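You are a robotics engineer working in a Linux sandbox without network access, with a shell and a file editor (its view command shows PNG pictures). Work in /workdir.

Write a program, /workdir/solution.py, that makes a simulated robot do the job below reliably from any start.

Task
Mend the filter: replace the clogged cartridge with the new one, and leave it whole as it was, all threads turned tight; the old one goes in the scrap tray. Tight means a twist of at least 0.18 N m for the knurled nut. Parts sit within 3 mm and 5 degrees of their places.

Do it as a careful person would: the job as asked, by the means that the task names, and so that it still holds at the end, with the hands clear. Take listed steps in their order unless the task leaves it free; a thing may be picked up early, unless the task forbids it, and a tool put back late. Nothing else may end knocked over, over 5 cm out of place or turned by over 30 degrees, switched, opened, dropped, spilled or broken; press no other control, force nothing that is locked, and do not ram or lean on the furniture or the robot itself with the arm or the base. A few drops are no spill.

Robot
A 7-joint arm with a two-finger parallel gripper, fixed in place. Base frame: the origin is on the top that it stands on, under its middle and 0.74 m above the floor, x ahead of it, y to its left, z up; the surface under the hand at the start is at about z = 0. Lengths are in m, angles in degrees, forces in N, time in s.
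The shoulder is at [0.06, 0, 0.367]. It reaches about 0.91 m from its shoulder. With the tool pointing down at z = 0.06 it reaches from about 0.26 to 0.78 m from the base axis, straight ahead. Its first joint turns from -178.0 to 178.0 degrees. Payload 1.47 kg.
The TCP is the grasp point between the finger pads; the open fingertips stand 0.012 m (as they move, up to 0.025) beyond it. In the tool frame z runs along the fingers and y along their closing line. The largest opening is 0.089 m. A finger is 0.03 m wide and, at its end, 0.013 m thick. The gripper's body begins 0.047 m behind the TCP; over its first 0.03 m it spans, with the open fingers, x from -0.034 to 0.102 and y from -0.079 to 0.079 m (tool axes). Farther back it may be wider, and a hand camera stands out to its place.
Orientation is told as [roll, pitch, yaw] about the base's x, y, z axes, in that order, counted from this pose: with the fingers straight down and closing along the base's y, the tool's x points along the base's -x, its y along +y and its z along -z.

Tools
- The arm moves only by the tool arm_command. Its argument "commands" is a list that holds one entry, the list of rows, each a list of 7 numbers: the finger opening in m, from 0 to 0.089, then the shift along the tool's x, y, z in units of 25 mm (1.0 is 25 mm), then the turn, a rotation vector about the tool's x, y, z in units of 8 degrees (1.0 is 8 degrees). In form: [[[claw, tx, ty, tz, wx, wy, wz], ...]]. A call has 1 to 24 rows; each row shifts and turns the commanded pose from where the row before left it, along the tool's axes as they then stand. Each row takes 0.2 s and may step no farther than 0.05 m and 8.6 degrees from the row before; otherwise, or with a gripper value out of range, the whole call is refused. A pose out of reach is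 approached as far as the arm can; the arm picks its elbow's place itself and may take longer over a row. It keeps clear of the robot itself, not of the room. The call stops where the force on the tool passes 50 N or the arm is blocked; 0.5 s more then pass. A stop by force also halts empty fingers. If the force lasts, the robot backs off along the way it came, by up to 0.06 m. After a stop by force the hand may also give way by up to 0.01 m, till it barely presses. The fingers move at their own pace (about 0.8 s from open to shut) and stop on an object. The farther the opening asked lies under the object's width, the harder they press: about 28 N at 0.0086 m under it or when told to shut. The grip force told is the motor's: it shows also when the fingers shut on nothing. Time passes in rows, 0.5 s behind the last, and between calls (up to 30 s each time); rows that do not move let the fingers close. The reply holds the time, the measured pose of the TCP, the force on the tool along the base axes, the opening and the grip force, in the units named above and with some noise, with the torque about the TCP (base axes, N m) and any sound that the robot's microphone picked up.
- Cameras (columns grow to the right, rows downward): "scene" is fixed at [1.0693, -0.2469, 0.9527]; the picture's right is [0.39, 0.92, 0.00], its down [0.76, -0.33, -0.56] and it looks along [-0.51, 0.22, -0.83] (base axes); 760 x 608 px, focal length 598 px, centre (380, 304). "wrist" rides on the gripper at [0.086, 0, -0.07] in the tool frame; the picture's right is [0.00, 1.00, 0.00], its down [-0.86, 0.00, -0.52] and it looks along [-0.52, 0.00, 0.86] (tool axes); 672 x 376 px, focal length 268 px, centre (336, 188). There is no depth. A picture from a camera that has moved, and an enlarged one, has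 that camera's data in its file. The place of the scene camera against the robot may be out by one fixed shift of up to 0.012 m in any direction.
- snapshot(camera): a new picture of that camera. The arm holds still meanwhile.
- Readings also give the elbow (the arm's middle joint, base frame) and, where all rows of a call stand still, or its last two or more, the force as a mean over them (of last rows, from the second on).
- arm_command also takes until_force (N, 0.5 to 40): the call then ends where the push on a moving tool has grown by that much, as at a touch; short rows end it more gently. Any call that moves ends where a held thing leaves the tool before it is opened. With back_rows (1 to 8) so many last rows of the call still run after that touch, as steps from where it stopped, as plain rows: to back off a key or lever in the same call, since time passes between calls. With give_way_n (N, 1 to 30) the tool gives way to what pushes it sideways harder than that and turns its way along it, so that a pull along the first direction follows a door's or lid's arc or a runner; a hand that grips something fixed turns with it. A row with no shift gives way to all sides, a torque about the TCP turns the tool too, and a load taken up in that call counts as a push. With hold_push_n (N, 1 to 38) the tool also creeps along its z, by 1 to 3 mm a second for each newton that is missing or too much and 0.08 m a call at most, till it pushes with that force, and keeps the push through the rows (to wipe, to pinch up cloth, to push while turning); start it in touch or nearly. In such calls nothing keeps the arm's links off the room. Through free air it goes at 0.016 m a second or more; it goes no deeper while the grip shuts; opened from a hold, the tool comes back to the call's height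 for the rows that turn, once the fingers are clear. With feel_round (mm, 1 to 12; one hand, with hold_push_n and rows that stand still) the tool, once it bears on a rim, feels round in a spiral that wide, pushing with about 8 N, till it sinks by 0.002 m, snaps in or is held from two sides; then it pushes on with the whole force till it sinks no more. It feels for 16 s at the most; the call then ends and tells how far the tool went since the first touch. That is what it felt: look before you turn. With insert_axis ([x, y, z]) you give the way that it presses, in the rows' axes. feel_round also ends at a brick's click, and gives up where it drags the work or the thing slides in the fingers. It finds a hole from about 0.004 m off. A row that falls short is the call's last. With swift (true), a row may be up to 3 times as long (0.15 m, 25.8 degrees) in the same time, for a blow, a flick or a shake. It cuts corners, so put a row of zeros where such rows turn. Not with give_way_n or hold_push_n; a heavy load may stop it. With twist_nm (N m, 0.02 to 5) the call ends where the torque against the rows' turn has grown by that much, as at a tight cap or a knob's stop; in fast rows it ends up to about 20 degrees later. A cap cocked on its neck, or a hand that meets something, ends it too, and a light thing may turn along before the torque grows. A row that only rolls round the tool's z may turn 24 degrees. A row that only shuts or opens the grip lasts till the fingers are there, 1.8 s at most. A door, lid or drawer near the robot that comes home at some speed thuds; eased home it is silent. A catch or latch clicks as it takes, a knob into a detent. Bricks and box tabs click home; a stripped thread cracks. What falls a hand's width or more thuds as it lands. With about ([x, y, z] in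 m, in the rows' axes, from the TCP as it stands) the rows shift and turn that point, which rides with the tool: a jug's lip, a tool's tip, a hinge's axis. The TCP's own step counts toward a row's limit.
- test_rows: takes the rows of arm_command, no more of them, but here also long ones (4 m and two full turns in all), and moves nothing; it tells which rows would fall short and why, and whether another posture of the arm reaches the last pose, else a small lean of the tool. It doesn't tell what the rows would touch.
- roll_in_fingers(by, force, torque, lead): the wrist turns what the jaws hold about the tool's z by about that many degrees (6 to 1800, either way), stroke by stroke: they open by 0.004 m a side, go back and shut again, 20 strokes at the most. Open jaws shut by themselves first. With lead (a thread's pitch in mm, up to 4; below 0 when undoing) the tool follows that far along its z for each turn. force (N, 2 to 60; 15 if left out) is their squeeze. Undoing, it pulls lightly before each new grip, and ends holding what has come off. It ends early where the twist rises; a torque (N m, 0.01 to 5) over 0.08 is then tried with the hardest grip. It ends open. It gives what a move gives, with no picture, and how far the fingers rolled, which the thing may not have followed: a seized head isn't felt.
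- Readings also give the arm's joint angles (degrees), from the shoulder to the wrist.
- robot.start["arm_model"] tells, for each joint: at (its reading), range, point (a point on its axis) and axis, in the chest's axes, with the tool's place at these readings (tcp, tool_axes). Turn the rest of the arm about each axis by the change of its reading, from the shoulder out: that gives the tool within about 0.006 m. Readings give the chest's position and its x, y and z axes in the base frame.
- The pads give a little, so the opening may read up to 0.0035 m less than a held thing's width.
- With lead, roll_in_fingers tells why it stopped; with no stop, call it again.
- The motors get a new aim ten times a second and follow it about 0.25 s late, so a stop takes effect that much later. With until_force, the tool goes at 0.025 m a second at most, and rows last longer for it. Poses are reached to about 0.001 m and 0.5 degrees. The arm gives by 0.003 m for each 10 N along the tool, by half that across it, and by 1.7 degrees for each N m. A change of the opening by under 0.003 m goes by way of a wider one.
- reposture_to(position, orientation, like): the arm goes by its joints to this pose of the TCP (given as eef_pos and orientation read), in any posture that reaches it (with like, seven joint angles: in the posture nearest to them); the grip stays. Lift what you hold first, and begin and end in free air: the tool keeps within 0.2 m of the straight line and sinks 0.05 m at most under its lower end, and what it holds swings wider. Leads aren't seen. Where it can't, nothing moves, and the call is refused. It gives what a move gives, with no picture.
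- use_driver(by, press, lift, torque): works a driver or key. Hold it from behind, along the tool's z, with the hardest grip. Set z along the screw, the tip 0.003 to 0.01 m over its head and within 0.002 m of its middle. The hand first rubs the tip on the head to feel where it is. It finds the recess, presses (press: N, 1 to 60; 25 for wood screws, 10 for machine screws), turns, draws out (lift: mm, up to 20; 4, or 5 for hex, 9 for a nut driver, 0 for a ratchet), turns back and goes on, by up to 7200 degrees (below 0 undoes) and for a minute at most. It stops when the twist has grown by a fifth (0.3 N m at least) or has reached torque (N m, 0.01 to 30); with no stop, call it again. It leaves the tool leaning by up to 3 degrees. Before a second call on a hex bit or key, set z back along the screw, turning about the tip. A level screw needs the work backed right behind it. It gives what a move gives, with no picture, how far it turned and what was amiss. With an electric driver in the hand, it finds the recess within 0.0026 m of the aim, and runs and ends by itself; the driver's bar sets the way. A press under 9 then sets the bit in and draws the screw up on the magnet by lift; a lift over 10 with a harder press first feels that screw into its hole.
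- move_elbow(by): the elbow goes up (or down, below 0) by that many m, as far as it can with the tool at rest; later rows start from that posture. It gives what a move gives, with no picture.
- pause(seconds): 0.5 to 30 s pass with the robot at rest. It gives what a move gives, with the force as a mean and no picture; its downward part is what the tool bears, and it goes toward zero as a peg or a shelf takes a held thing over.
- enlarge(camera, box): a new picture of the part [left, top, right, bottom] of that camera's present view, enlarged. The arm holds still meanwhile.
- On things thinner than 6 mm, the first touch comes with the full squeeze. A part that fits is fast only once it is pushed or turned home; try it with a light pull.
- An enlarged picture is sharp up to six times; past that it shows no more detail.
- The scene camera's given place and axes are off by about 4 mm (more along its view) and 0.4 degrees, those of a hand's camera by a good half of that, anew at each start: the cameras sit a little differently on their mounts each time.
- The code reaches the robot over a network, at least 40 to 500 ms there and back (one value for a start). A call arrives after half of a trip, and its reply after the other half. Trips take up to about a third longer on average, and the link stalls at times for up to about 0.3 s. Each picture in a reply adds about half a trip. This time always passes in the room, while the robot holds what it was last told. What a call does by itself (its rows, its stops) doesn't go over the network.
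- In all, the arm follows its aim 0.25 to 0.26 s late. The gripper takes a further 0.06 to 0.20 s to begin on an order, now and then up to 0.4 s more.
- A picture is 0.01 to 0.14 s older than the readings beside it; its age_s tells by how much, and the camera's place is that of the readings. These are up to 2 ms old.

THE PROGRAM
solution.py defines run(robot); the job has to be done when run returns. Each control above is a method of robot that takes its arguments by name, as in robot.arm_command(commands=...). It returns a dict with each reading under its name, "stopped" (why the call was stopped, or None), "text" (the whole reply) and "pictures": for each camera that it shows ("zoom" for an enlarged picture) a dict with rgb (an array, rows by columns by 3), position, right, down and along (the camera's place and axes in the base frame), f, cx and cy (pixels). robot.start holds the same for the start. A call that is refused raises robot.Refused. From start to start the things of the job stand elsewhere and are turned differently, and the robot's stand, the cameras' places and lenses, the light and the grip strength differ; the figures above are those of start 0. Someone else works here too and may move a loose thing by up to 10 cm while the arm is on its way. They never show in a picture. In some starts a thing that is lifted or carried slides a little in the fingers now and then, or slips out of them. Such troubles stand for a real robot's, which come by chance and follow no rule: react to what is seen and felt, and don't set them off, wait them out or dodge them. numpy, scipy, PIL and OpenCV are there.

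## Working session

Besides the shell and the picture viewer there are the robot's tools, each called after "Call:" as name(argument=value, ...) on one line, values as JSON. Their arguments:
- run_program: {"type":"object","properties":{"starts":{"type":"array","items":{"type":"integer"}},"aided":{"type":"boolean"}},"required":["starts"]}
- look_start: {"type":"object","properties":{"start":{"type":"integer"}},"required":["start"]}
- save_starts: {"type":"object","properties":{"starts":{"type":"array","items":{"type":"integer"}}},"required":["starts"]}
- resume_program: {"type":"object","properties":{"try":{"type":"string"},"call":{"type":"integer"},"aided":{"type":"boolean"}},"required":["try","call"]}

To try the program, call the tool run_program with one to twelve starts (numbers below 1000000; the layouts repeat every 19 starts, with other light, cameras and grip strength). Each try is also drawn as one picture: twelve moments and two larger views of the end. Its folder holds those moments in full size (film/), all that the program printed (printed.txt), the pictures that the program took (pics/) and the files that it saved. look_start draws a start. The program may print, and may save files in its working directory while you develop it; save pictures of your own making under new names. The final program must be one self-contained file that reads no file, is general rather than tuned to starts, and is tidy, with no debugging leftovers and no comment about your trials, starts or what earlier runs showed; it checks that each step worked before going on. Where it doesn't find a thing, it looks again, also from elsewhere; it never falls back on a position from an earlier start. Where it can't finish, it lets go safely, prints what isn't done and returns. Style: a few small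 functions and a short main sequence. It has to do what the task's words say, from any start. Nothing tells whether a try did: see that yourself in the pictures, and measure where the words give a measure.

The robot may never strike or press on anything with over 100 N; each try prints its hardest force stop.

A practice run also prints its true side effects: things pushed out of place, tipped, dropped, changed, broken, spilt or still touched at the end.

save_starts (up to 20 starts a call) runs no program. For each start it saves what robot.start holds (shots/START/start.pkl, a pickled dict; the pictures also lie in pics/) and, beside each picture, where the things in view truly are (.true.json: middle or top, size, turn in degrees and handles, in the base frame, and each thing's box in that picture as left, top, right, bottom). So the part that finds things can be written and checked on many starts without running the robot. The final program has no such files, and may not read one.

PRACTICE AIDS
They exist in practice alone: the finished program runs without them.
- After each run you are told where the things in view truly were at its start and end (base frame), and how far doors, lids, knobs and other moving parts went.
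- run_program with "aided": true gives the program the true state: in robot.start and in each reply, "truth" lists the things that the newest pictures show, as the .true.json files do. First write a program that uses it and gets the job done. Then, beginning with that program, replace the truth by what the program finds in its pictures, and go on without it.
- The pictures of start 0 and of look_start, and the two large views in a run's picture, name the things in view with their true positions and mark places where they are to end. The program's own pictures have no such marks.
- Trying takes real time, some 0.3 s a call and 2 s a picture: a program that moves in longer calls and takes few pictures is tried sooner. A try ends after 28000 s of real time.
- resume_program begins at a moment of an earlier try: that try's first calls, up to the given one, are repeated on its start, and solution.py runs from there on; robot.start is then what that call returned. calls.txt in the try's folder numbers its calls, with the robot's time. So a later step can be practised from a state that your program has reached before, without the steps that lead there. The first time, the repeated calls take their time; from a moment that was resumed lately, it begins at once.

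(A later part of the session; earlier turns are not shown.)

```bash
cd /workdir && sed -n 1,420p dev/src_v1.py
```

```text
"""Swap the cartridge of the bench filter: nuts off, hood off, old one out, new one in, hood on, nuts tight.

Lengths are in m, angles in degrees. A part's pose is the middle of its top face and its axes: z is up,
and the fingers close along y.
"""
from collections import namedtuple

import cv2
import numpy as np
from scipy.ndimage import map_coordinates
from scipy.optimize import least_squares
from scipy.spatial.transform import Rotation

Pose = namedtuple('Pose', 'p R')
Rim = namedtuple('Rim', 'points normals top bottom')
Part = namedtuple('Part', 'name colour contrast rims yaws height width grasp')
Bench = namedtuple('Bench', 'views bare tall')

UP = np.array([0.0, 0.0, 1.0])
DOWN = np.diag([-1.0, 1.0, -1.0])
SHOULDER = np.array([0.06, 0.0])
WIDE_OPEN = 0.089
FINGERTIP = 0.024
CELL = 0.003
GRID = np.stack(np.meshgrid(*[np.arange(-0.96, 0.96, CELL)] * 2), -1)
HAND = np.array([(x, y, 0) for x in (-0.034, 0, 0.034) for y in (-0.079, -0.05, 0.05, 0.079)]
                + [(x, y, 0) for x in (-0.034, 0.05, 0.08, 0.102) for y in (-0.025, 0, 0.025)])
TURNS = np.arange(-100, 101, 10)
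TRIES = 4
import dbg  #dbg


class Failure(Exception):
    """A step did not work."""


class Slipped(Failure):
    """The held part left the fingers."""


# ---------------------------------------------------------------- geometry

def about(axis, angle):
    return Rotation.from_euler(axis, angle, degrees=True).as_matrix()


def turned(vector):
    return Rotation.from_rotvec(vector, degrees=True).as_matrix()


def turn_vector(R):
    return Rotation.from_matrix(R).as_rotvec(degrees=True)


def wrap(angle, period=360):
    return (angle + period / 2) % period - period / 2


def heading(v):
    return np.degrees(np.arctan2(v[..., 1], v[..., 0]))


def distance(a, b):
    return np.linalg.norm(a[..., :2] - b[..., :2], axis=-1)


def at_height(xy, z):
    return np.concatenate([xy[..., :2], np.full_like(xy[..., :1], z)], -1)


def raised(pose, by):
    return Pose(pose.p + by * UP, pose.R)


def compose(a, b):
    return Pose(a.p + a.R @ b.p, a.R @ b.R)


def inverse(pose):
    return Pose(-pose.p @ pose.R, pose.R.T)


def facing(xy, z, turn=0):
    """An upright pose; at turn 0 the wrist is in the middle of its range, with the camera outward."""
    return Pose(at_height(xy, z), about('z', heading(xy[:2] - SHOULDER) + 180 + turn))


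def turn_of(pose):
    return wrap(heading(pose.R[:, 0]) - heading(pose.p[:2] - SHOULDER) - 180)


def lean_at(xy):
    """How far the fingers have to point outward for the arm to reach this place."""
    radius = distance(xy, SHOULDER)
    return 260 * (radius - np.clip(radius, 0.22, 0.695))


# ---------------------------------------------------------------- the parts

def circle(radius, top, bottom):
    a = np.radians(np.arange(2.5, 360, 5))
    normals = np.c_[np.cos(a), np.sin(a), 0 * a]
    return Rim(radius * normals, normals, top, bottom)


def oblong(half_x, half_y, top, bottom):
    sides = [(np.array(normal), out, t) for normal, out, half in
             (((1, 0, 0), half_x, half_y), ((-1, 0, 0), half_x, half_y),
              ((0, 1, 0), half_y, half_x), ((0, -1, 0), half_y, half_x))
             for t in np.linspace(0.001 - half, half - 0.001, int(half / 0.0012))]
    return Rim(np.array([n * out + np.cross(UP, n) * t for n, out, t in sides]),
               np.array([n for n, _, _ in sides], float), top, bottom)


def merged(a, b):
    """Two overlapping rims without the stretches that lie inside the other."""
    def outside(rim, other):
        keep = ((rim.points[:, None] - other.points) * other.normals).sum(2).max(1) > 0.002
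        return rim._replace(points=rim.points[keep], normals=rim.normals[keep])
    return [outside(a, b), outside(b, a)]


NUT = Part('nut', 'brass', 0.06, [circle(0.0136, -0.0005, -0.01)], [0], 0.016, 0.028, 0.012)
CARTRIDGE = Part('cartridge', 'dark', 0.3, [circle(0.0249, 0, -0.008), circle(0.0249, np.nan, -0.07)],
                 [0], 0.07, 0.05, 0.005)
HOOD = Part('hood', 'dark', 0.3, merged(circle(0.0384, 0, -0.0087), oblong(0.0139, 0.078, 0, -0.008)),
            range(0, 180, 6), 0.095, 0.026, 0.029)
TRAY_SIZE = (0.12, 0.15)
TRAY_FLOOR = 0.004
STUD_OFFSET = 0.064
STUD_TIP = 0.145
SPIGOT_TIP = 0.042
CARTRIDGE_SEAT = 0.1
HOOD_SEAT = 0.125
NUT_SEAT = HOOD_SEAT + NUT.height
THREAD_LENGTH = 0.006
PITCH = 0.001
TIGHT = 0.3


def studs_of(housing):
    """Where the tops of the two nuts belong."""
    return [at_height(housing.p + side * STUD_OFFSET * housing.R[:, 1], NUT_SEAT) for side in (1, -1)]


def grasp_of(part, pose, lean=0):
    """The tool's pose that holds the part."""
    R = pose.R @ about('y', lean) @ DOWN
    above = part.grasp - FINGERTIP + 0.015 * abs(np.sin(np.radians(lean)))
    return Pose(pose.p + above * pose.R[:, 2] - FINGERTIP * R[:, 2], R)


# ---------------------------------------------------------------- pictures

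class View:
    """One picture: its camera, its colour channels, and the pixels that the hand leaves free."""

    def __init__(self, picture, white=None, mount=np.zeros(6)):
        rgb = picture['rgb'].astype('f4')
        self.rgb = picture['rgb']  #dbg
        if white is None:
            middle = rgb[:len(rgb) * 2 // 3, rgb.shape[1] // 3:-rgb.shape[1] // 3]
            white = np.median(middle[middle.sum(2) >= np.percentile(middle.sum(2), 65)], 0)
        r, g, b = (rgb / white / 3).transpose(2, 0, 1)
        total = r + g + b + 0.05
        self.white = white
        self.colour = dict(dark=-np.log(total), brass=np.clip((g - b) / total, 0, 0.2),
                           red=(r - 2 * g + b) / total, blue=(b - r) / total)
        self.free = np.ones(total.shape, 'u1')
        self.f = picture['f']
        self.centre = np.array([picture['cx'], picture['cy']]) - 0.5
        axes = np.array([picture['right'], picture['down'], picture['along']]).T
        self.told = Pose(np.array(picture['position']), turned(turn_vector(axes)))
        self.remount(mount)

    def remount(self, mount):
        self.p, self.R = compose(self.told, Pose(mount[:3], turned(mount[3:])))
        return self

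    def project(self, points):
        d = (points - self.p) @ self.R
        return self.centre + self.f * d[..., :2] / np.maximum(d[..., 2:], 1e-4)

    def scale(self, point):
        return self.f / np.linalg.norm(point - self.p)

    def hide(self, points):
        cv2.fillConvexPoly(self.free, cv2.convexHull(np.clip(self.project(points), -3e4, 3e4).astype('i4')), 0)

    def plan(self, image, z):
        """The image as seen from above on the level z; NaN where the picture does not show it."""
        uv = self.project(at_height(GRID, z)).astype('f4')
        image = np.where(self.free, image, np.nan).astype('f4')
        return cv2.remap(image, uv, None, cv2.INTER_LINEAR, borderValue=np.nan)

    def surfaces(self):
        """Which pixels show plain bench top, and which show something low: floor, tray, hose or nut."""
        dark, brass, red, blue = (cv2.GaussianBlur(image, (0, 0), 1) for image in self.colour.values())
        tinted = (brass > 0.025) | (red > 0.06) | (blue > 0.12)
        return ~tinted & (dark < 0.9) & (np.hypot(*np.gradient(dark)) < 0.035), tinted


def cell_of(xy):
    i = np.clip(np.rint((xy[..., :2] - GRID[0, 0]) / CELL).astype(int), 0, len(GRID) - 1)
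    return i[..., 1], i[..., 0]


def mean_plan(views, colour, z):
    plans = np.array([view.plan(view.colour[colour], z) for view in views])
    seen = np.isfinite(plans).sum(0)
    return np.nansum(plans, 0) / np.where(seen, seen, np.nan)


def search(views, part, z, where=True, count=6):
    """Likely poses of the part with its top on the level z, best first: most of its outline has to stand out."""
    plan = mean_plan(views, part.colour, z)
    marked = (plan > np.nanmedian(plan) + part.contrast).astype('u1')
    spots = GRID[where & (cv2.dilate(marked, np.ones((9, 9))) > 0)]
    points, normals = (np.concatenate([rim[i][::4] for rim in part.rims]) for i in (0, 1))
    scores = np.zeros((len(part.yaws), len(spots)))
    for score, yaw in zip(scores, part.yaws):
        inner, outer = (plan[cell_of(spots[:, None] + (points + normals * d) @ about('z', yaw).T[:, :2])]
                        for d in (-0.005, 0.005))
        score[:] = np.sort(np.nan_to_num(inner - outer), 1)[:, len(points) // 8:len(points) // 2].mean(1)
    found = []
    while len(found) < count and scores.max(initial=0) > part.contrast:
        k, i = np.unravel_index(scores.argmax(), scores.shape)
        found.append(Pose(at_height(spots[i], z), about('z', part.yaws[k])))
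        dbg.log('  search', part.name, spots[i], part.yaws[k], scores[k, i])  #dbg
        scores[:, distance(spots, spots[i]) < 0.022] = 0
    return found


def silhouette(part, pose, eye):
    """Points and normals of the part's outline as seen from the eye, in the part's own axes."""
    eye = (eye - pose.p) @ pose.R
    points = np.concatenate([
        rim.points + np.where(((eye - rim.points) * rim.normals).sum(1) > 0, rim.bottom, rim.top)[:, None] * UP
        for rim in part.rims])
    shown = np.isfinite(points[:, 2])
    return points[shown], np.concatenate([rim.normals for rim in part.rims])[shown]


def edges(view, image, points, normals, reach):
    """The steepest fall of the image across each point of an outline: its pixel, direction and validity."""
    uv = view.project(points)
    along = view.project(points + 1e-4 * np.cross(UP, normals)) - uv
    across = along[:, ::-1] * [-1, 1] / np.linalg.norm(along, axis=1)[:, None]
    steps = np.linspace(-reach, reach, 41)
    u, v = (uv[:, None] + across[:, None] * steps[:, None]).transpose(2, 0, 1)
    image = np.where(view.free, cv2.GaussianBlur(image, (0, 0), max(0.7, reach / 12)), np.nan)
    fall = np.nan_to_num(-np.gradient(map_coordinates(image, [v, u], order=1, cval=np.nan), axis=1))
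    k = fall[:, 1:-1].argmax(1) + 1
    a, b, c = (fall[np.arange(len(k)), k + d] for d in (-1, 0, 1))
    shift = steps[k] + (steps[1] - steps[0]) * 0.5 * (a - c) / np.minimum(a - 2 * b + c, -1e-9)
    return uv + across * shift[:, None], across, (b > a) & (b > c) & (b > 0.2 * np.percentile(b, 75))


def fit(view, part, guess, spread, reach=0.007):
    """Move the part's outline onto the picture's edges; gives the pose and the share of the outline that fits.

    spread is how far the pose may stray from the guess: three shifts and three turns in the part's axes.
    """
    def placed(x):
        return compose(guess, Pose(x[:3], turned(x[3:])))

    def miss(x):
        p, R = placed(x)
        return ((view.project(p + points @ R.T) - goal) * across).sum(1) / scale

    x, spread, scale = np.zeros(6), np.maximum(spread, 1e-6), view.scale(guess.p)
    for width in (reach, reach / 2, 0.002, 0.0012):
        p, R = pose = placed(x)
        points, normals = silhouette(part, pose, view.p)
        goal, across, valid = edges(view, view.colour[part.colour], p + points @ R.T, normals @ R.T,
                                    max(2, width * scale))
        x = least_squares(lambda x: np.r_[np.arcsinh(miss(x)[valid] * 3 / width), x / spread], x, x_scale=spread).x
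    return placed(x), np.mean(valid & (abs(miss(x)) < max(0.0006, 0.6 / scale)))


def best_fit(view, part, guesses, spread):
    pose, share = max((fit(view, part, guess, spread) for guess in guesses), key=lambda found: found[1])
    dbg.fit(view, part, guesses[0], pose, share, silhouette, edges)  #dbg
    return pose, share


# ---------------------------------------------------------------- the arm

def polar(tool):
    """The tool's pose as azimuth, radius, height, tilt and turn of the wrist."""
    azimuth = heading(tool.p[:2] - SHOULDER)
    R = about('z', -azimuth - 180) @ tool.R @ DOWN
    tilt = np.degrees(np.cross(UP, R[:, 2]) / np.sinc(np.arccos(min(1, R[2, 2])) / np.pi))
    return np.array([azimuth, distance(tool.p, SHOULDER), tool.p[2], *tilt, heading((turned(-tilt) @ R)[:, 0])])


def from_polar(c):
    round_base = about('z', c[0])
    return Pose(at_height(SHOULDER, c[2]) + round_base[:, 0] * c[1],
                round_base @ about('z', 180) @ turned(c[3:6]) @ about('z', c[6]) @ DOWN)


class Arm:
    """The robot's moves, grip and hand camera."""

    def __init__(self, robot):
        self.robot = robot
        self.read(robot.start)
        self.claw, self.held = WIDE_OPEN, None
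        self.white, self.mount = None, np.zeros(6)
        self.camera = View(robot.start['pictures']['wrist'])
        self.eye = compose(inverse(self.pose), self.camera.told)

    def read(self, reply):
        self.pose = Pose(np.array(reply['eef_pos']), about('xyz', reply['orientation']) @ DOWN)
        self.gap, self.wrist = reply['finger_gap'], reply['joint angles'][6]
        return reply['stopped']

    def send(self, steps, **options):
        """Run rows; tells whether they were stopped."""
        stopped = self.read(self.robot.arm_command(commands=[[[self.claw, *step] for step in steps]], **options))
        if self.held and self.gap < self.held.width / 2:
            part, self.held = self.held, None
            dbg.event('SLIPPED', part.name, self.pose.p)  #dbg
            raise Slipped(f'the {part.name} slipped out of the fingers')
        return bool(stopped)

    def steps_to(self, goal, stride):
        """Rows that lead round the base to the goal and keep the wrist within its range."""
        a, b = polar(self.pose), polar(goal)
        a[6] = wrap(a[6] + self.wrist) - self.wrist
        if abs(wrap(b[6] - a[6])) < 20:
            b[6] = a[6] + wrap(b[6] - a[6])
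        d = b - a
        length = np.linalg.norm([np.radians(d[0]) * max(a[1], b[1]), d[1], d[2]])
        angle = abs(d[0]) + abs(d[6]) + np.linalg.norm(d[3:6])
        poses = [from_polar(c) for c in np.linspace(a, b, 2 + int(max(length / stride, angle / 8.4)))]
        steps = [compose(inverse(before), after) for before, after in zip(poses, poses[1:])]
        return [[*(p / 0.025).tolist(), *(turn_vector(R) / 8).tolist()] for p, R in steps] + [[0] * 6] * 2

    def move(self, goal, stride=0.035, **options):
        """Go to the goal; tells whether something stopped the tool on the way."""
        for _ in range(3):
            steps = self.steps_to(goal, stride)
            if any(self.send(steps[i:i + 24], **options) for i in range(0, len(steps), 24)):
                return True
            if np.linalg.norm(self.pose.p - goal.p) < 0.005:
                return False
            dbg.log('short', goal.p, self.pose.p)  #dbg
        raise Failure('the arm does not get to its goal')

    def glide(self, goal, stride=0.035, **options):
        if self.move(goal, stride, **options):
            dbg.event('MET', goal.p, self.pose.p, options)  #dbg
            raise Failure('the hand met something on its way')

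    def settle(self, goal):
        for _ in range(4):
            p, R = compose(inverse(self.pose), goal)
            if np.linalg.norm(p) < 0.0005 and np.linalg.norm(turn_vector(R)) < 0.4:
                break
            self.glide(compose(self.pose, Pose(0.8 * p, turned(0.8 * turn_vector(R)))), until_force=8)

    def safe_height(self):
        return 0.17 + (self.held.height + self.held.grasp if self.held else 0.03)

    def rise(self):
        if self.pose.p[2] < self.safe_height() - 0.003:
            self.glide(Pose(at_height(self.pose.p, self.safe_height()), self.pose.R), 0.015)

    def travel(self, goal):
        """Go over everything on the bench to above the goal."""
        self.rise()
        self.glide(Pose(at_height(goal.p, max(goal.p[2], self.safe_height())), goal.R))

    def lower(self, goal):
        self.glide(goal, 0.005, until_force=6)

    def touch_down(self, goal, force=4):
        """Sink slowly till something bears the tool; tells how far above the goal that is."""
        self.move(Pose(goal.p - 0.005 * UP, goal.R), 0.0015, until_force=force)
        return self.pose.p[2] - goal.p[2]

    def open(self, width):
        self.claw, self.held = min(width, WIDE_OPEN), None
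        self.send([[0] * 6])

    def grip(self, part):
        self.claw = 0.0
        self.send([[0] * 6])
        if abs(self.gap - part.width) > 0.004:
            dbg.event('BADGRIP', part.name, self.gap)  #dbg
            self.open(part.width + 0.025)
            raise Failure(f'the fingers did not get the {part.name}')
        self.held = part

    def roll(self, by, **options):
        """Roll what is between the fingers along its thread; tells why that stopped, if it did."""
        stopped = self.read(self.robot.roll_in_fingers(
            by=float(by), force=60, lead=float(np.sign(by) * PITCH * 1000), **options))
        self.held = NUT if abs(self.gap - NUT.width) < 0.004 else None
        self.claw = 0.0 if self.held else NUT.width + 0.013
        return stopped or ''

    def look(self, point=None, size=None):
        """A picture of the hand camera, enlarged round the point if one is given, with the fingers masked."""
        if point is None:
            picture = self.robot.snapshot(camera='wrist')['pictures']['wrist']
        else:
            self.camera.p, self.camera.R = compose(self.pose, self.eye)
            middle, half = self.camera.project(point), size * self.camera.scale(point)
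            box = np.clip([middle - half, middle + half], 0, self.camera.free.shape[::-1])
            picture = self.robot.enlarge(camera='wrist', box=box.ravel().tolist())['pictures']['zoom']
        view = View(picture, self.white, self.mount)
        inner, tip = self.gap / 2, np.interp(self.gap, [0.04, WIDE_OPEN], [0.027, 0.015])
        for side in (-1, 1):
            finger = [(x, side * y, z) for x in (-0.018, 0.018)
                      for y, z in ((inner, tip), (inner + 0.017, tip), (inner, -0.02), (0.083, -0.045))]
            view.hide(self.pose.p + finger @ self.pose.R.T)
        return view
```

```bash
cd /workdir && sed -n 420,863p dev/src_v1.py
```

```text
        return view

    def look_past(self):
        """A whole picture of the hand camera, with the held part masked too."""
        view = self.look()
        if self.held:
            outline = np.concatenate([rim.points + 0.008 * rim.normals for rim in self.held.rims])
            top = self.pose.p - self.held.grasp * UP + outline @ (self.pose.R @ DOWN).T
            view.hide(np.r_[top + 0.005 * UP, top - (self.held.height + 0.012) * UP])
        return view


# ---------------------------------------------------------------- the bench

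def clear_of(mask):
    return cv2.distanceTransform((~mask).astype('u1'), cv2.DIST_L2, 5) * CELL


def patches_of(mask, shrink, grow):
    return clear_of(clear_of(~mask) > shrink) <= grow


def survey(arm, centre):
    """Look round from above the centre: the pictures, the bare bench top, and what may be tall."""
    views, bare, low = [], False, False
    for turn in (85, 0, -85) if arm.wrist < 0 else (-85, 0, 85):
        p, R = facing(centre, 0.36, turn)
        arm.travel(Pose(p, R @ DOWN))
        views.append(arm.look_past())
        if arm.white is None:
            arm.white = views[0].white
    for view in views:
        plain, tinted = (view.plan(mask, 0) > 0.9 for mask in view.surfaces())
        patches = cv2.connectedComponents(plain.astype('u1'), connectivity=4)[1]
        bare = bare | patches_of(plain & np.isin(patches, patches[distance(GRID, centre) < 0.11]), 0.02, 0.02)
        low = low | patches_of(tinted, 0.004, 0.016)
    return Bench(views, bare, ~(bare | low))


def lookouts(centre):
    """The centre, then places round it from which to look again."""
    radial = facing(centre, 0).R[:2, :2]
    for shift in ((0, 0), (0.18, 0), (-0.18, 0), (0, 0.1), (0, -0.1)):
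        arm_out = centre[:2] + radial @ shift - SHOULDER
        yield SHOULDER + arm_out * np.clip(np.linalg.norm(arm_out), 0.28, 0.65) / np.linalg.norm(arm_out)


def hand_room(tall, housing, spots, turn):
    """How far the hand keeps from tall things when it comes down on each of the spots."""
    for point in (housing.p, *studs_of(housing)):
        tall = tall | (distance(GRID, point) < 0.02)
    room = clear_of(tall)
    yaws = heading(spots - SHOULDER) + 180 + np.asarray(turn)[:, None]
    hands = np.einsum('nij,hj->nhi', about('z', yaws.reshape(-1, 1)) @ DOWN, HAND)[..., :2]
    return room[cell_of(spots[:, None] + hands.reshape(*yaws.shape, -1, 2))].min(-1)


def free_spot(bench, housing, part):
    """A pose on the bare bench near the filter where the part can be put and the hand has room."""
    need = 0.052 if part is HOOD else 0.036
    bare, radius = clear_of(~bench.bare), distance(GRID, SHOULDER)
    spots = GRID[::3, ::3][((bare > need) & (radius > 0.26) & (radius < 0.68))[::3, ::3]]
    if not len(spots):
        raise Failure(f'there is no bare place for the {part.name}')
    room = hand_room(bench.tall, housing, spots, TURNS)
    score = (np.minimum(room, 0.04) + 0.4 * np.minimum(bare[cell_of(spots)], need + 0.03)
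             - 0.05 * distance(spots, housing.p) - 3e-5 * abs(TURNS)[:, None])
    k, i = np.unravel_index(score.argmax(), score.shape)
    dbg.log('spot', part.name, spots[i], 'turn', TURNS[k], 'room', room[k, i], 'bare', bare[cell_of(spots[i])])  #dbg
    dbg.bench(bench, spots[i], spots[i] + (HAND @ (facing(spots[i], 0, TURNS[k]).R @ DOWN).T)[:, :2], cell_of)  #dbg
    if room[k, i] < 0.012:
        raise Failure(f'there is no room to put the {part.name} down')
    return facing(spots[i], part.height, TURNS[k])


def roomiest_turn(bench, housing, part, xy):
    """The turn of the wrist that leaves the hand and its fingers most room round a part on the bench."""
    itself = distance(GRID, xy) < part.width / 2 + 0.02
    room = hand_room(bench.tall & ~itself, housing, xy[None, :2], TURNS)[:, 0]
    tips = np.array([[xy + side * (part.width / 2 + 0.018) * facing(xy, 0, turn).R[:, 1] for side in (-1, 1)]
                     for turn in TURNS])
    fingers = clear_of(~(bench.bare | itself))[cell_of(tips)].min(1)
    return TURNS[np.argmax(np.minimum(room, 0.04) + np.minimum(fingers, 0.02) - 3e-5 * abs(TURNS))]


def find_tray(views):
    """The middle of the red tray and the directions of its sides, or None."""
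    red = (mean_plan(views, 'red', 0.02) > 0.1).astype('u1')
    for outline in cv2.findContours(cv2.morphologyEx(red, cv2.MORPH_OPEN, np.ones((3, 3))),
                                    cv2.RETR_EXTERNAL, cv2.CHAIN_APPROX_NONE)[0]:
        middle, size, yaw = cv2.minAreaRect(outline)
        dbg.log('  tray?', GRID[0, 0] + CELL * np.array(middle), np.sort(size) * CELL)  #dbg
        if abs(np.sort(size) * CELL - TRAY_SIZE).max() < 0.03:
            return Pose(at_height(GRID[0, 0] + CELL * np.array(middle), TRAY_FLOOR), about('z', yaw))


def share_of(view, mask, point, radius):
    """How much of what the view shows of a disc round the point lies in the mask."""
    shown = view.plan(mask, point[2])[distance(GRID, point) < radius]
    return np.nansum(shown) / max(1, np.isfinite(shown).sum())


# ---------------------------------------------------------------- finding the filter

def nut_pair(views):
    """The pose of the hood between two nuts that stand as far apart as the studs, or None."""
    nuts = [pose.p for pose in search(views, NUT, NUT_SEAT - 0.002, distance(GRID, SHOULDER) < 0.78)]
    for i, a in enumerate(nuts):
        for b in nuts[:i]:
            if abs(distance(a, b) - 2 * STUD_OFFSET) < 0.012:
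                return Pose(at_height((a + b) / 2, HOOD_SEAT), about('z', heading(a - b) + 90))


def calibrate(arm, rough):
    """Measure the nuts from several sides: gives the hood's pose and corrects the hand camera's mount."""
    def housing(x):
        return compose(rough, Pose(at_height(x, 0), about('z', x[2])))

    def miss(x):
        studs = studs_of(housing(x))
        return np.concatenate([(view.remount(x[3:]).project(studs[k]) - uv) / view.scale(studs[k])
                               for view, k, uv in sights])

    sights = []
    for turn in (100, 45, -45, -100) if arm.wrist < 0 else (-100, -45, 45, 100):
        p, R = facing(rough.p, arm.safe_height(), turn)
        arm.travel(Pose(p, R @ DOWN))
        for k, stud in enumerate(studs_of(rough)):
            view = arm.look(stud, 0.024)
            nut, share = best_fit(view, NUT, [Pose(stud, np.eye(3))], [0.006, 0.006, 0, 0, 0, 0])
            if share > 0.55:
                sights.append((view, k, view.project(nut.p)))
    if len(sights) < 6:
        return None
    spread = np.array([0.01, 0.01, 5, 0.003, 0.003, 0.003, 0.25, 0.25, 0.25])
    x = least_squares(lambda x: np.r_[np.arcsinh(miss(x) / 0.0003), x / spread], np.zeros(9), x_scale=spread).x
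    dbg.log('calib', housing(x).p, heading(housing(x).R[:, 1]), 'mount', x[3:6] * 1000, x[6:], 'rms', miss(x).std() * 1000, len(sights))  #dbg
    if np.median(abs(miss(x))) > 0.0005:
        return None
    arm.mount = x[3:]
    return housing(x)


def find_filter(arm):
    """The pose of the hood on the filter, turned the way that suits the wrist best."""
    scene = View(arm.robot.start['pictures']['scene'])
    rough = nut_pair([scene])
    in_view = scene.p - scene.R[:, 2] * scene.p[2] / scene.R[2, 2]
    for centre in [*([rough.p] if rough else []), *lookouts(in_view)]:
        arm.white = None
        rough = nut_pair(survey(arm, centre).views)
        housing = rough and calibrate(arm, rough)
        if housing:
            turn = turn_of(housing)
            return facing(housing.p, HOOD_SEAT, wrap(turn, 180))
    raise Failure('the filter with its two nuts is not to be seen')


# ---------------------------------------------------------------- handling parts

def pick(arm, part, pose, lean=0):
    """Come down on the part, grip it and lift it clear."""
    grasp = grasp_of(part, pose, lean)
    arm.lower(raised(grasp, part.grasp * -1 + 0.055 if part is HOOD else 0.03))
    arm.settle(Pose(at_height(grasp.p, arm.pose.p[2]), grasp.R))
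    arm.lower(grasp)
    arm.settle(grasp)
    arm.grip(part)
    arm.glide(raised(arm.pose, 0.035), 0.004, until_force=15)
    arm.rise()
    dbg.truth('picked', part.name, arm)  #dbg


def fetch(arm, housing, part, last=None):
    """Find the part on the bench, wherever it is now, and pick it up."""
    off_filter = (distance(GRID, housing.p) > 0.06) & (distance(GRID, SHOULDER) < 0.83)
    for centre in [housing.p, *lookouts(housing.p)]:
        arm.open(WIDE_OPEN)
        bench = survey(arm, centre)
        where = off_filter & (clear_of(bench.bare) < 0.04)
        if part is CARTRIDGE:
            tray = find_tray(bench.views)
            where &= distance(GRID, tray.p) > 0.07 if tray else True
        found = search(bench.views, part, part.height, where, 3)
        if last:
            found.sort(key=lambda pose: distance(pose.p, last.p))
        for pose in found:
            try:
                return approach(arm, housing, part, pose, bench, last)
            except Slipped:
                break
            except Failure as trouble:
                dbg.event('FETCH', part.name, trouble)  #dbg
                arm.open(part.width + 0.025)
    raise Failure(f'the {part.name} is not to be found or gripped')


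def approach(arm, housing, part, pose, bench, last):
    """Look at the part from close by, and pick it up if it is there."""
    lean = lean_at(pose.p)
    if part is HOOD:
        turn = turn_of(last) + wrap(turn_of(pose) - turn_of(last), 180)
        turn = turn if abs(turn) < 130 else wrap(turn, 180)
    else:
        turn = 0 if lean else roomiest_turn(bench, housing, part, pose.p)
    pose = facing(pose.p, pose.p[2], turn)
    hover = raised(grasp_of(part, pose, lean), 0.06)
    arm.travel(hover)
    arm.lower(hover)
    view = arm.look(pose.p, 0.065 if part is not NUT else 0.028)
    pose, share = best_fit(view, part, [pose], [0.006, 0.006, 0, 0, 0, 5 * (part is HOOD)])
    if share < 0.6:
        raise Failure(f'the {part.name} is not where it was seen')
    arm.open(part.width + 0.025)
    pick(arm, part, pose, lean)


def set_down(arm, housing, bench, choose, surface):
    """Carry the held part to the place that choose finds, see that it is still free, and leave it there."""
    part = arm.held
    for centre in lookouts(housing.p):
        pose = choose(bench)
        if pose:
            grasp = grasp_of(part, pose, lean_at(pose.p))
            arm.travel(grasp)
            view = arm.look_past()
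            free = share_of(view, surface(view), pose.p - part.height * UP, 0.034)
            dbg.log('landing', part.name, free)  #dbg
            if (free > 0.85 and not arm.move(raised(grasp, 0.022), 0.005, until_force=4)
                    and arm.touch_down(grasp) < 0.02):
                dbg.log('set down', part.name, arm.pose.p[2] - grasp.p[2])  #dbg
                arm.open(part.width + 0.025)
                arm.rise()
                dbg.truth('put', part.name, arm)  #dbg
                return pose
            dbg.event('LANDING', part.name, free, arm.pose.p[2] - grasp.p[2])  #dbg
        bench = survey(arm, centre)
    raise Failure(f'no place was found for the {part.name}')


def park(arm, housing, bench):
    part = arm.held
    return set_down(arm, housing, bench, lambda bench: free_spot(bench, housing, part),
                    lambda view: view.surfaces()[0])


def measure_hold(arm, hold):
    """The held part's pose in the tool's axes, as the hand camera sees it; hold is what it was last."""
    part, guess = arm.held, compose(arm.pose, hold)
    view = arm.look(guess.p - 0.2 * part.height * UP, {'nut': 0.028, 'cartridge': 0.05, 'hood': 0.065}[part.name])
    pose, share = best_fit(view, part, [raised(guess, -slide) for slide in (0, 0.005, 0.01)],
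                           [0.003, 0.001, 0.004, 0.5, 2, 1 * (part is HOOD)])
    dbg.log('hold', part.name, compose(inverse(arm.pose), pose).p * 1000, turn_vector(compose(inverse(arm.pose), pose).R @ DOWN), share)  #dbg
    dbg.truth('   in hand', part.name, arm)  #dbg
    return compose(inverse(arm.pose), pose) if share > 0.3 else hold


def insert(arm, seat, depth):
    """Lower the held part to its seat, over a stud or spigot that it meets at this depth above it."""
    part = arm.held
    hold = Pose(grasp_of(part, Pose(np.zeros(3), DOWN)).p * -1, DOWN)
    hold = Pose(hold.p, arm.pose.R.T @ about('z', heading(arm.pose.R[:, 1]) - 90))
    arm.travel(compose(seat, inverse(hold)))
    hold = measure_hold(arm, hold)
    for _ in range(TRIES):
        arm.lower(raised(compose(seat, inverse(hold)), depth + 0.008))
        hold = measure_hold(arm, hold)
        goal = compose(seat, inverse(hold))
        arm.settle(raised(goal, depth + 0.004))
        left = arm.touch_down(goal, 5)
        dbg.log('touch', part.name, left * 1000, (arm.pose.p - goal.p)[:2] * 1000)  #dbg
        if left > depth - 0.005:
            arm.send([[0] * 6] * 5, hold_push_n=5, feel_round=4, insert_axis=(-UP @ arm.pose.R).tolist())
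            left = arm.pose.p[2] - goal.p[2]
            dbg.log('feel', part.name, left * 1000, (arm.pose.p - goal.p)[:2] * 1000)  #dbg
        if 0.003 < left < depth - 0.003:
            left = arm.touch_down(Pose(at_height(arm.pose.p, goal.p[2]), arm.pose.R), 10)
            dbg.log('push', part.name, left * 1000, (arm.pose.p - goal.p)[:2] * 1000)  #dbg
        dbg.truth('   seated?', part.name, arm)  #dbg
        if left < 0.004:
            return arm.open(part.width + 0.016)
        dbg.event('INSERT', part.name, left)  #dbg
        arm.glide(Pose(at_height(arm.pose.p, goal.p[2] + depth + 0.008), arm.pose.R), 0.004)
    raise Failure(f'the {part.name} does not go to its seat')


def height_over(arm, part, seat, levels=(0,)):
    """How far the part stands above its seat, as seen from where the hand is; None if it is not there."""
    view = arm.look(seat.p, 0.028 if part is NUT else 0.065)
    play = {'nut': 0.0001, 'cartridge': 0.001, 'hood': 0.0003}[part.name]
    pose, share = best_fit(view, part, [raised(seat, level) for level in levels], [play, play, 0.005, 0, 0, 0])
    dbg.log('height', part.name, (pose.p - seat.p) * 1000, share)  #dbg
    return pose.p[2] - seat.p[2] if share > 0.45 else None


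def over_nut(arm, stud, turn):
    """Put the open fingers round the nut on this stud; tells how far the nut stands above its seat."""
    seat = facing(stud, NUT_SEAT, turn)
    hover = raised(grasp_of(NUT, seat), 0.04)
    arm.open(NUT.width + 0.025)
    if distance(arm.pose.p, stud) > 0.005:
        arm.travel(hover)
    arm.glide(Pose(at_height(arm.pose.p, hover.p[2]), arm.pose.R), 0.01)
    arm.glide(hover)
    height = height_over(arm, NUT, seat, (0, THREAD_LENGTH))
    if height is None:
        raise Failure('there is no nut on the stud')
    arm.open(NUT.width + 0.013)
    grasp = raised(grasp_of(NUT, seat), max(height, 0))
    arm.lower(grasp)
    arm.settle(grasp)
    return height


# ---------------------------------------------------------------- the steps

def take_off_nut(arm, housing, stud):
    arm.open(WIDE_OPEN)
    bench = survey(arm, housing.p)
    for _ in range(3 * TRIES):
        height = over_nut(arm, stud, -70)
        why = arm.roll(-360 * (max(THREAD_LENGTH - height, 0) / PITCH + 1) if height > 0.002 else -1800)
        dbg.nut('undo', arm, stud)  #dbg
        if arm.held and not arm.move(raised(arm.pose, 0.02), 0.004, until_force=10):
            return park(arm, housing, bench)
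    raise Failure('the nut does not come off')


def take_off_hood(arm, housing):
    arm.open(WIDE_OPEN)
    bench = survey(arm, housing.p)
    arm.open(HOOD.width + 0.02)
    arm.travel(grasp_of(HOOD, housing))
    pick(arm, HOOD, housing)
    return park(arm, housing, bench)


def cartridge_seat(housing):
    """Where the cartridge belongs, turned so that the fingers and the camera pass between the studs."""
    return facing(housing.p, CARTRIDGE_SEAT, wrap(turn_of(housing) + 90, 180))


def place_in_tray(bench):
    tray = find_tray(bench.views)
    if tray:
        pose = facing(tray.p, TRAY_FLOOR + CARTRIDGE.height)
        return facing(pose.p + pose.R[:, 0] * np.clip(lean_at(tray.p) / 260, -0.015, 0.015), pose.p[2])


def scrap_old_cartridge(arm, housing):
    arm.open(WIDE_OPEN)
    for centre in lookouts(housing.p):
        bench = survey(arm, centre)
        place = place_in_tray(bench)
        if place:
            break
    else:
        raise Failure('the scrap tray is not to be seen')
    seat, lean = cartridge_seat(housing), lean_at(place.p)
    arm.open(CARTRIDGE.width + 0.022)
    arm.travel(grasp_of(CARTRIDGE, seat, lean))
    pick(arm, CARTRIDGE, seat, lean)
    set_down(arm, housing, bench, place_in_tray, lambda view: view.colour['red'] > 0.08)


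def put_in(arm, housing, part, seat, depth, last=None):
    fetch(arm, housing, part, last)
    insert(arm, seat, depth)
    arm.glide(raised(arm.pose, 0.04), 0.008)
    height = height_over(arm, part, seat)
    dbg.truth('placed', part.name, arm)  #dbg
    if height is None or height > 0.003:
        raise Failure(f'the {part.name} does not sit in its place')


def run_down(arm, stud):
    """Screw the nut down to just above the hood."""
    for _ in range(2 * TRIES):
        height = over_nut(arm, stud, 70)
        if height < 0.0009:
            return arm.rise()
        why = arm.roll(1050 if height > 0.002 else 360 * (height - 0.0004) / PITCH, torque=TIGHT)
        dbg.nut('down', arm, stud)  #dbg
    raise Failure('the nut does not go down its thread')


def tighten(arm, studs):
    """Turn the nuts by turns, so that the hood stays level, till each has borne the twist three times."""
    stops = [0, 0]
    for _ in range(3 * TRIES):
        for k, stud in enumerate(studs):
            over_nut(arm, stud, 70)
            stops[k] += 'torque' in arm.roll(45, torque=TIGHT)
            dbg.nut('alt%d' % k, arm, stud)  #dbg
        if min(stops) >= 3:
            return arm.rise()
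    raise Failure('the nuts do not get tight')


def put_on_nut(arm, housing, stud, last):
    start = facing(stud, NUT_SEAT + THREAD_LENGTH)
    put_in(arm, housing, NUT, start, STUD_TIP + NUT.height - start.p[2], last)
    dbg.nut('start', arm, stud)  #dbg
    run_down(arm, stud)


def let_go(arm, housing):
    """Leave whatever is held on the bench, and take the hand away."""
    try:
        if arm.held:
            park(arm, housing, survey(arm, housing.p))
        arm.open(arm.gap + 0.015)
        arm.rise()
    except (Failure, arm.robot.Refused) as trouble:
        print(f'The hand could not be cleared: {trouble}.')


def run(robot):
    robot = dbg.wrap(robot)  #dbg
    arm, housing = Arm(robot), None
    to_do = ['find the filter', 'take the nuts off', 'take the hood off', 'scrap the old cartridge',
             'put the new cartridge in', 'put the hood on', 'screw the nuts on tight']
    try:
        housing = find_filter(arm)
        to_do.pop(0)
        nuts = [(stud, take_off_nut(arm, housing, stud)) for stud in studs_of(housing)]
        to_do.pop(0)
        hood = take_off_hood(arm, housing)
        to_do.pop(0)
        scrap_old_cartridge(arm, housing)
        to_do.pop(0)
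        put_in(arm, housing, CARTRIDGE, cartridge_seat(housing), SPIGOT_TIP + CARTRIDGE.height - CARTRIDGE_SEAT)
        to_do.pop(0)
        put_in(arm, housing, HOOD, housing, STUD_TIP + 0.008 - HOOD_SEAT, hood)
        to_do.pop(0)
        for stud, parked in nuts:
            put_on_nut(arm, housing, stud, parked)
        tighten(arm, studs_of(housing))
        arm.glide(raised(arm.pose, 0.1))
        print('The filter is mended.')
    except (Failure, robot.Refused) as trouble:
        dbg.trace(); dbg.scene(arm, housing, survey)  #dbg
        let_go(arm, housing)
        print(f'Stopped: {trouble}. Not done: {"; ".join(to_do)}.')
```

```bash
cd /workdir && cat dev/dbg.py dev/off.py dev/build.py dev/t9.py dev/mont.py dev/pio.py; nproc; free -g
```

```text
class dbg:
    f=None; last={}; n=0; robot=None; seen={}
    @staticmethod
    def fmt(a):
        if isinstance(a,np.ndarray): return '['+' '.join('%.4g'%round(float(v),4) for v in a.ravel())+']'
        if isinstance(a,(float,np.floating)): return '%.4g'%round(float(a),4)
        return str(a)
    @staticmethod
    def log(*a):
        if dbg.f is None: dbg.f=open('log.txt','w')
        print('%6.1f'%dbg.last.get('time',0),*map(dbg.fmt,a),file=dbg.f,flush=True)
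    @staticmethod
    def event(*a):
        dbg.log('!!',*a); print('%.0f'%dbg.last.get('time',0),*map(dbg.fmt,a))
    @staticmethod
    def trace():
        import traceback; dbg.log(traceback.format_exc())
    @staticmethod
    def wrap(robot):
        class W:
            start=robot.start; Refused=robot.Refused
            def __getattr__(s,k):
                def call(**kw):
                    r=getattr(robot,k)(**kw)
                    if 'time' in r and 'eef_pos' in r: dbg.last=r
                    if 'truth' in r and r.get('pictures'): dbg.seen.update({(t['name'],tuple(t['centre'])):t for t in r['truth'] if 'centre' in t})
                    snd=[l for l in r['text'].split('\n') if any(w in l.lower() for w in ('sound','thud','crack','click','heard'))]
                    if snd: dbg.log('SOUND',snd)
                    if r['stopped'] and 'asked' not in r['stopped'] and 'thread' not in r['stopped']: dbg.log('stop:',r['stopped'][:90],r.get('eef_pos'),r.get('ft_force'))
                    return r
                return call
        dbg.robot=robot; dbg.aided='truth' in robot.start
        return W()
    @staticmethod
    def truth(tag,name,arm):
        if not dbg.aided: return dbg.log(tag,name,'tcp',arm.pose.p)
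        T=dbg.robot.snapshot(camera='wrist')['truth']
        dbg.log(tag,name,'tcp',arm.pose.p,'true',[(t['name'][:3],t['centre'],t['yaw'],t['tilt']) for t in T if name in t['name']])
    @staticmethod
    def fit(v,part,guess,pose,share,silhouette,edges):
        pts,nrm=silhouette(part,pose,v.p); P=pose.p+pts@pose.R.T
        goal,ac,ok=edges(v,v.colour[part.colour],P,nrm@pose.R.T,max(2,.0012*v.scale(pose.p)))
        im=(v.rgb*(.6+.4*v.free[...,None])).astype('u1').copy()
        for q in v.project(P): cv2.circle(im,tuple(int(x) for x in np.rint(q*8).clip(-9999,9999)),12,(0,255,0),-1,cv2.LINE_AA,3)
        for q in goal[ok]: cv2.circle(im,tuple(int(x) for x in np.rint(q*8).clip(-9999,9999)),12,(255,0,255),-1,cv2.LINE_AA,3)
        dbg.n+=1; cv2.imwrite('fit%03d_%s.jpg'%(dbg.n,part.name),im[...,::-1])
        dbg.log('  fit%03d'%dbg.n,part.name,(pose.p-guess.p)*1000,'share',share)
    @staticmethod
    def bench(b,spot,hand,cell_of):
        im=np.zeros((*b.bare.shape,3),'u1')+60; im[b.bare]=(150,220,150); im[b.tall]=(120,40,120)
        for q in [spot,*hand]: i,j=cell_of(q); cv2.circle(im,(int(j),int(i)),1,(0,0,255),-1)
        dbg.n+=1; cv2.imwrite('fit%03d_map.jpg'%dbg.n,im[::-1,260:])
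    @staticmethod
    def nut(tag,arm,stud):
        r=dbg.last; why=(r['stopped'] or '').replace('the twist at the wrist rose to the torque asked for','TQ')
        T=dbg.robot.snapshot(camera='wrist')['truth'] if dbg.aided else []
        dbg.log(tag,r.get('fingers rolled'),why,(arm.pose.p-stud)*1000,[(t['name'][:3],t['centre'][2],t['yaw'],t['tilt']) for t in T if ('nut' in t['name'] or 'hood' in t['name']) and distance(np.array(t['centre']),stud)<.07])
    @staticmethod
    def scene(arm,housing,survey):
        import pickle
        if not dbg.aided or housing is None: return
        try:
            if arm.held: return
            arm.open(WIDE_OPEN); dbg.seen={}; b=survey(arm,housing.p)
            dbg.seen.update({(t['name'],tuple(t['centre'])):t for t in dbg.robot.snapshot(camera='scene')['truth'] if 'centre' in t})
            for t in dbg.seen.values():
                if 'centre' in t and 'tray' not in t['name'] and 'leaf' not in t['name']: dbg.log('STATE',t['name'],t['centre'],t['yaw'],t['tilt'])
        except Exception: dbg.trace()
import sys,types,glob,json,re,numpy as np
sys.path.insert(0,'/workdir/dev')
class _D(types.ModuleType):
    def __getattr__(s,k):
        if k.startswith('__'): raise AttributeError
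        return lambda *a,**kw: (print(*a) if k=='log' and _D.v else None)
_D.v=False
sys.modules['dbg']=_D('dbg')
import pio
from src import *
import src
def pics(d,kind='wrist'): return sorted(glob.glob(f'{d}/pics/*_{kind}.png'),key=lambda f:int(f.split('/')[-1].split('_')[0]))
def surveys(d):
    """triples of survey pictures"""
    fs=[f for f in pics(d) if json.load(open(f[:-3]+'json'))['position'][2]>0.41 and not f.split('/')[-1].startswith('000')]
    return [fs[i:i+3] for i in range(0,len(fs)-2,3)]
import sys,re
src=open('/workdir/dev/src.py').read()
if sys.argv[1]=='dbg': out=src.replace('import dbg  #dbg\n',open('/workdir/dev/dbg.py').read())
else: out=''.join(l for l in src.splitlines(True) if not l.rstrip().endswith('#dbg'))
if len(sys.argv)>2: out+='\n\n'+open(sys.argv[2]).read()
open('/workdir/solution.py','w').write(out); compile(out,'s','exec'); print(len(out.splitlines()),'lines')
import sys,pickle,time; sys.path.insert(0,'/workdir/dev')
from off import *
from multiprocessing import Pool
def mask(view,tool,gap=.089):
    inner, tip = gap / 2, np.interp(gap, [0.04, WIDE_OPEN], [0.027, 0.015])
    for side in (-1, 1):
        finger = [(x, side * y, z) for x in (-0.018, 0.018) for y, z in ((inner, tip), (inner + 0.017, tip), (inner, -0.02), (0.083, -0.045))]
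        view.hide(tool[0] + finger @ tool[1].T)
    return view
R=[(f,r) for f in sorted(glob.glob('/workdir/runs/02[12]_start*/data.pkl')) for r in pickle.load(open(f,'rb'))]
def one(i):
    f,r=R[i]; t=r['t']; part=NUT if 'nut' in t['name'] else HOOD if 'hood' in t['name'] else OLD if 'clog' in t['name'] else NEW
    W=[mask(View(p,r['white'],r['mount']),tool) for p,tool in r['wide']]; C=[mask(View(p,r['white'],r['mount']),tool) for p,tool in r['close']][::2]
    c=np.array(t['centre']); H={}
    src.dbg.hits=lambda f: H.update({id(p):s for s,p in f}); L=[]; src.dbg.log=lambda *a: L.append('%s %.2f'%(a[0].strip(),a[1])); src.dbg.fit=lambda v,p,g,pose,share: L.append('share %.2f'%share)
    t0=time.time(); G=GRID[::4//3+0,::1]; spots=GRID[(distance(GRID,c)<.25)&(distance(GRID,SHOULDER)>.2)]
    hits=distinct(search(W,part,spots),lambda a,b: distance(a.p,b.p)<part.size*.7,4); t1=time.time()
    mid=lambda p: p.p-p.R[:,2]*{'n':.008,'h':.0355}.get(part.name[0] if part is not NEW else 'c',.035)
    out='%2d %s %s z%.3f t%3d | '%(i,f[14:-9].replace('_start','-'),t['name'][:4],c[2],t['tilt'])+' '.join('%.2f/%d'%(H[id(h)],1000*np.linalg.norm(mid(h)-c)) for h in hits)+' %.1fs'%(t1-t0)
    h=min(hits,key=lambda h: np.linalg.norm(mid(h)-c)) if hits else None
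    if h:
        p=recognise(C,part,h); out+=' | '+('None' if p is None else 'err %.1f tilt %.0f'%(1000*np.linalg.norm(mid(p)-c),tilt_of(p)))+' '+' '.join(L)+' %.1fs'%(time.time()-t1)
    return out
if __name__=='__main__':
    with Pool(2) as P:
        for o in P.imap(one,[int(a) for a in sys.argv[1:]] or range(len(R))): print(o,flush=True)
import sys,glob
from PIL import Image,ImageDraw
def mont(files,out,cols=3,scale=1.0):
    ims=[Image.open(f).convert('RGB') for f in files]
    w,h=int(max(i.width for i in ims)*scale),int(max(i.height for i in ims)*scale)
    M=Image.new('RGB',(w*cols,h*((len(ims)+cols-1)//cols)))
    for k,(f,i) in enumerate(zip(files,ims)):
        i=i.resize((int(i.width*scale),int(i.height*scale)),Image.LANCZOS); ImageDraw.Draw(i).text((3,3),f.replace('runs/','').replace('pics/',''),fill=(255,255,0))
        M.paste(i,(w*(k%cols),h*(k//cols)))
    M.save(out)
if __name__=='__main__': mont(sys.argv[3:],'/tmp/o.png',int(sys.argv[1]),float(sys.argv[2]))
import json,pickle,numpy as np,glob,os
from PIL import Image
def load(f):
    f=f.replace('.png','').replace('.json','')
    d=json.load(open(f+'.json'))
    d={k:(np.array(v) if isinstance(v,list) else v) for k,v in d.items()}
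    d['rgb']=np.array(Image.open(f+'.png').convert('RGB')); return d
def shot(s):
    st=pickle.load(open(f'/workdir/shots/{s}/start.pkl','rb'))
    T={}
    for th in json.load(open(f'/workdir/shots/{s}/pics/000_scene.true.json'))['things']: T.setdefault(th['name'],[]).append(th)
    return st,T
def proj(p,P):
    d=np.array(P)-p['position']; z=d@p['along']
    return np.stack([p['cx']+p['f']*(d@p['right'])/z,p['cy']+p['f']*(d@p['down'])/z],-1)
2
               total        used        free      shared  buff/cache   available
Mem:               3           0           3           0           0           3
Swap:              0           0           0
```

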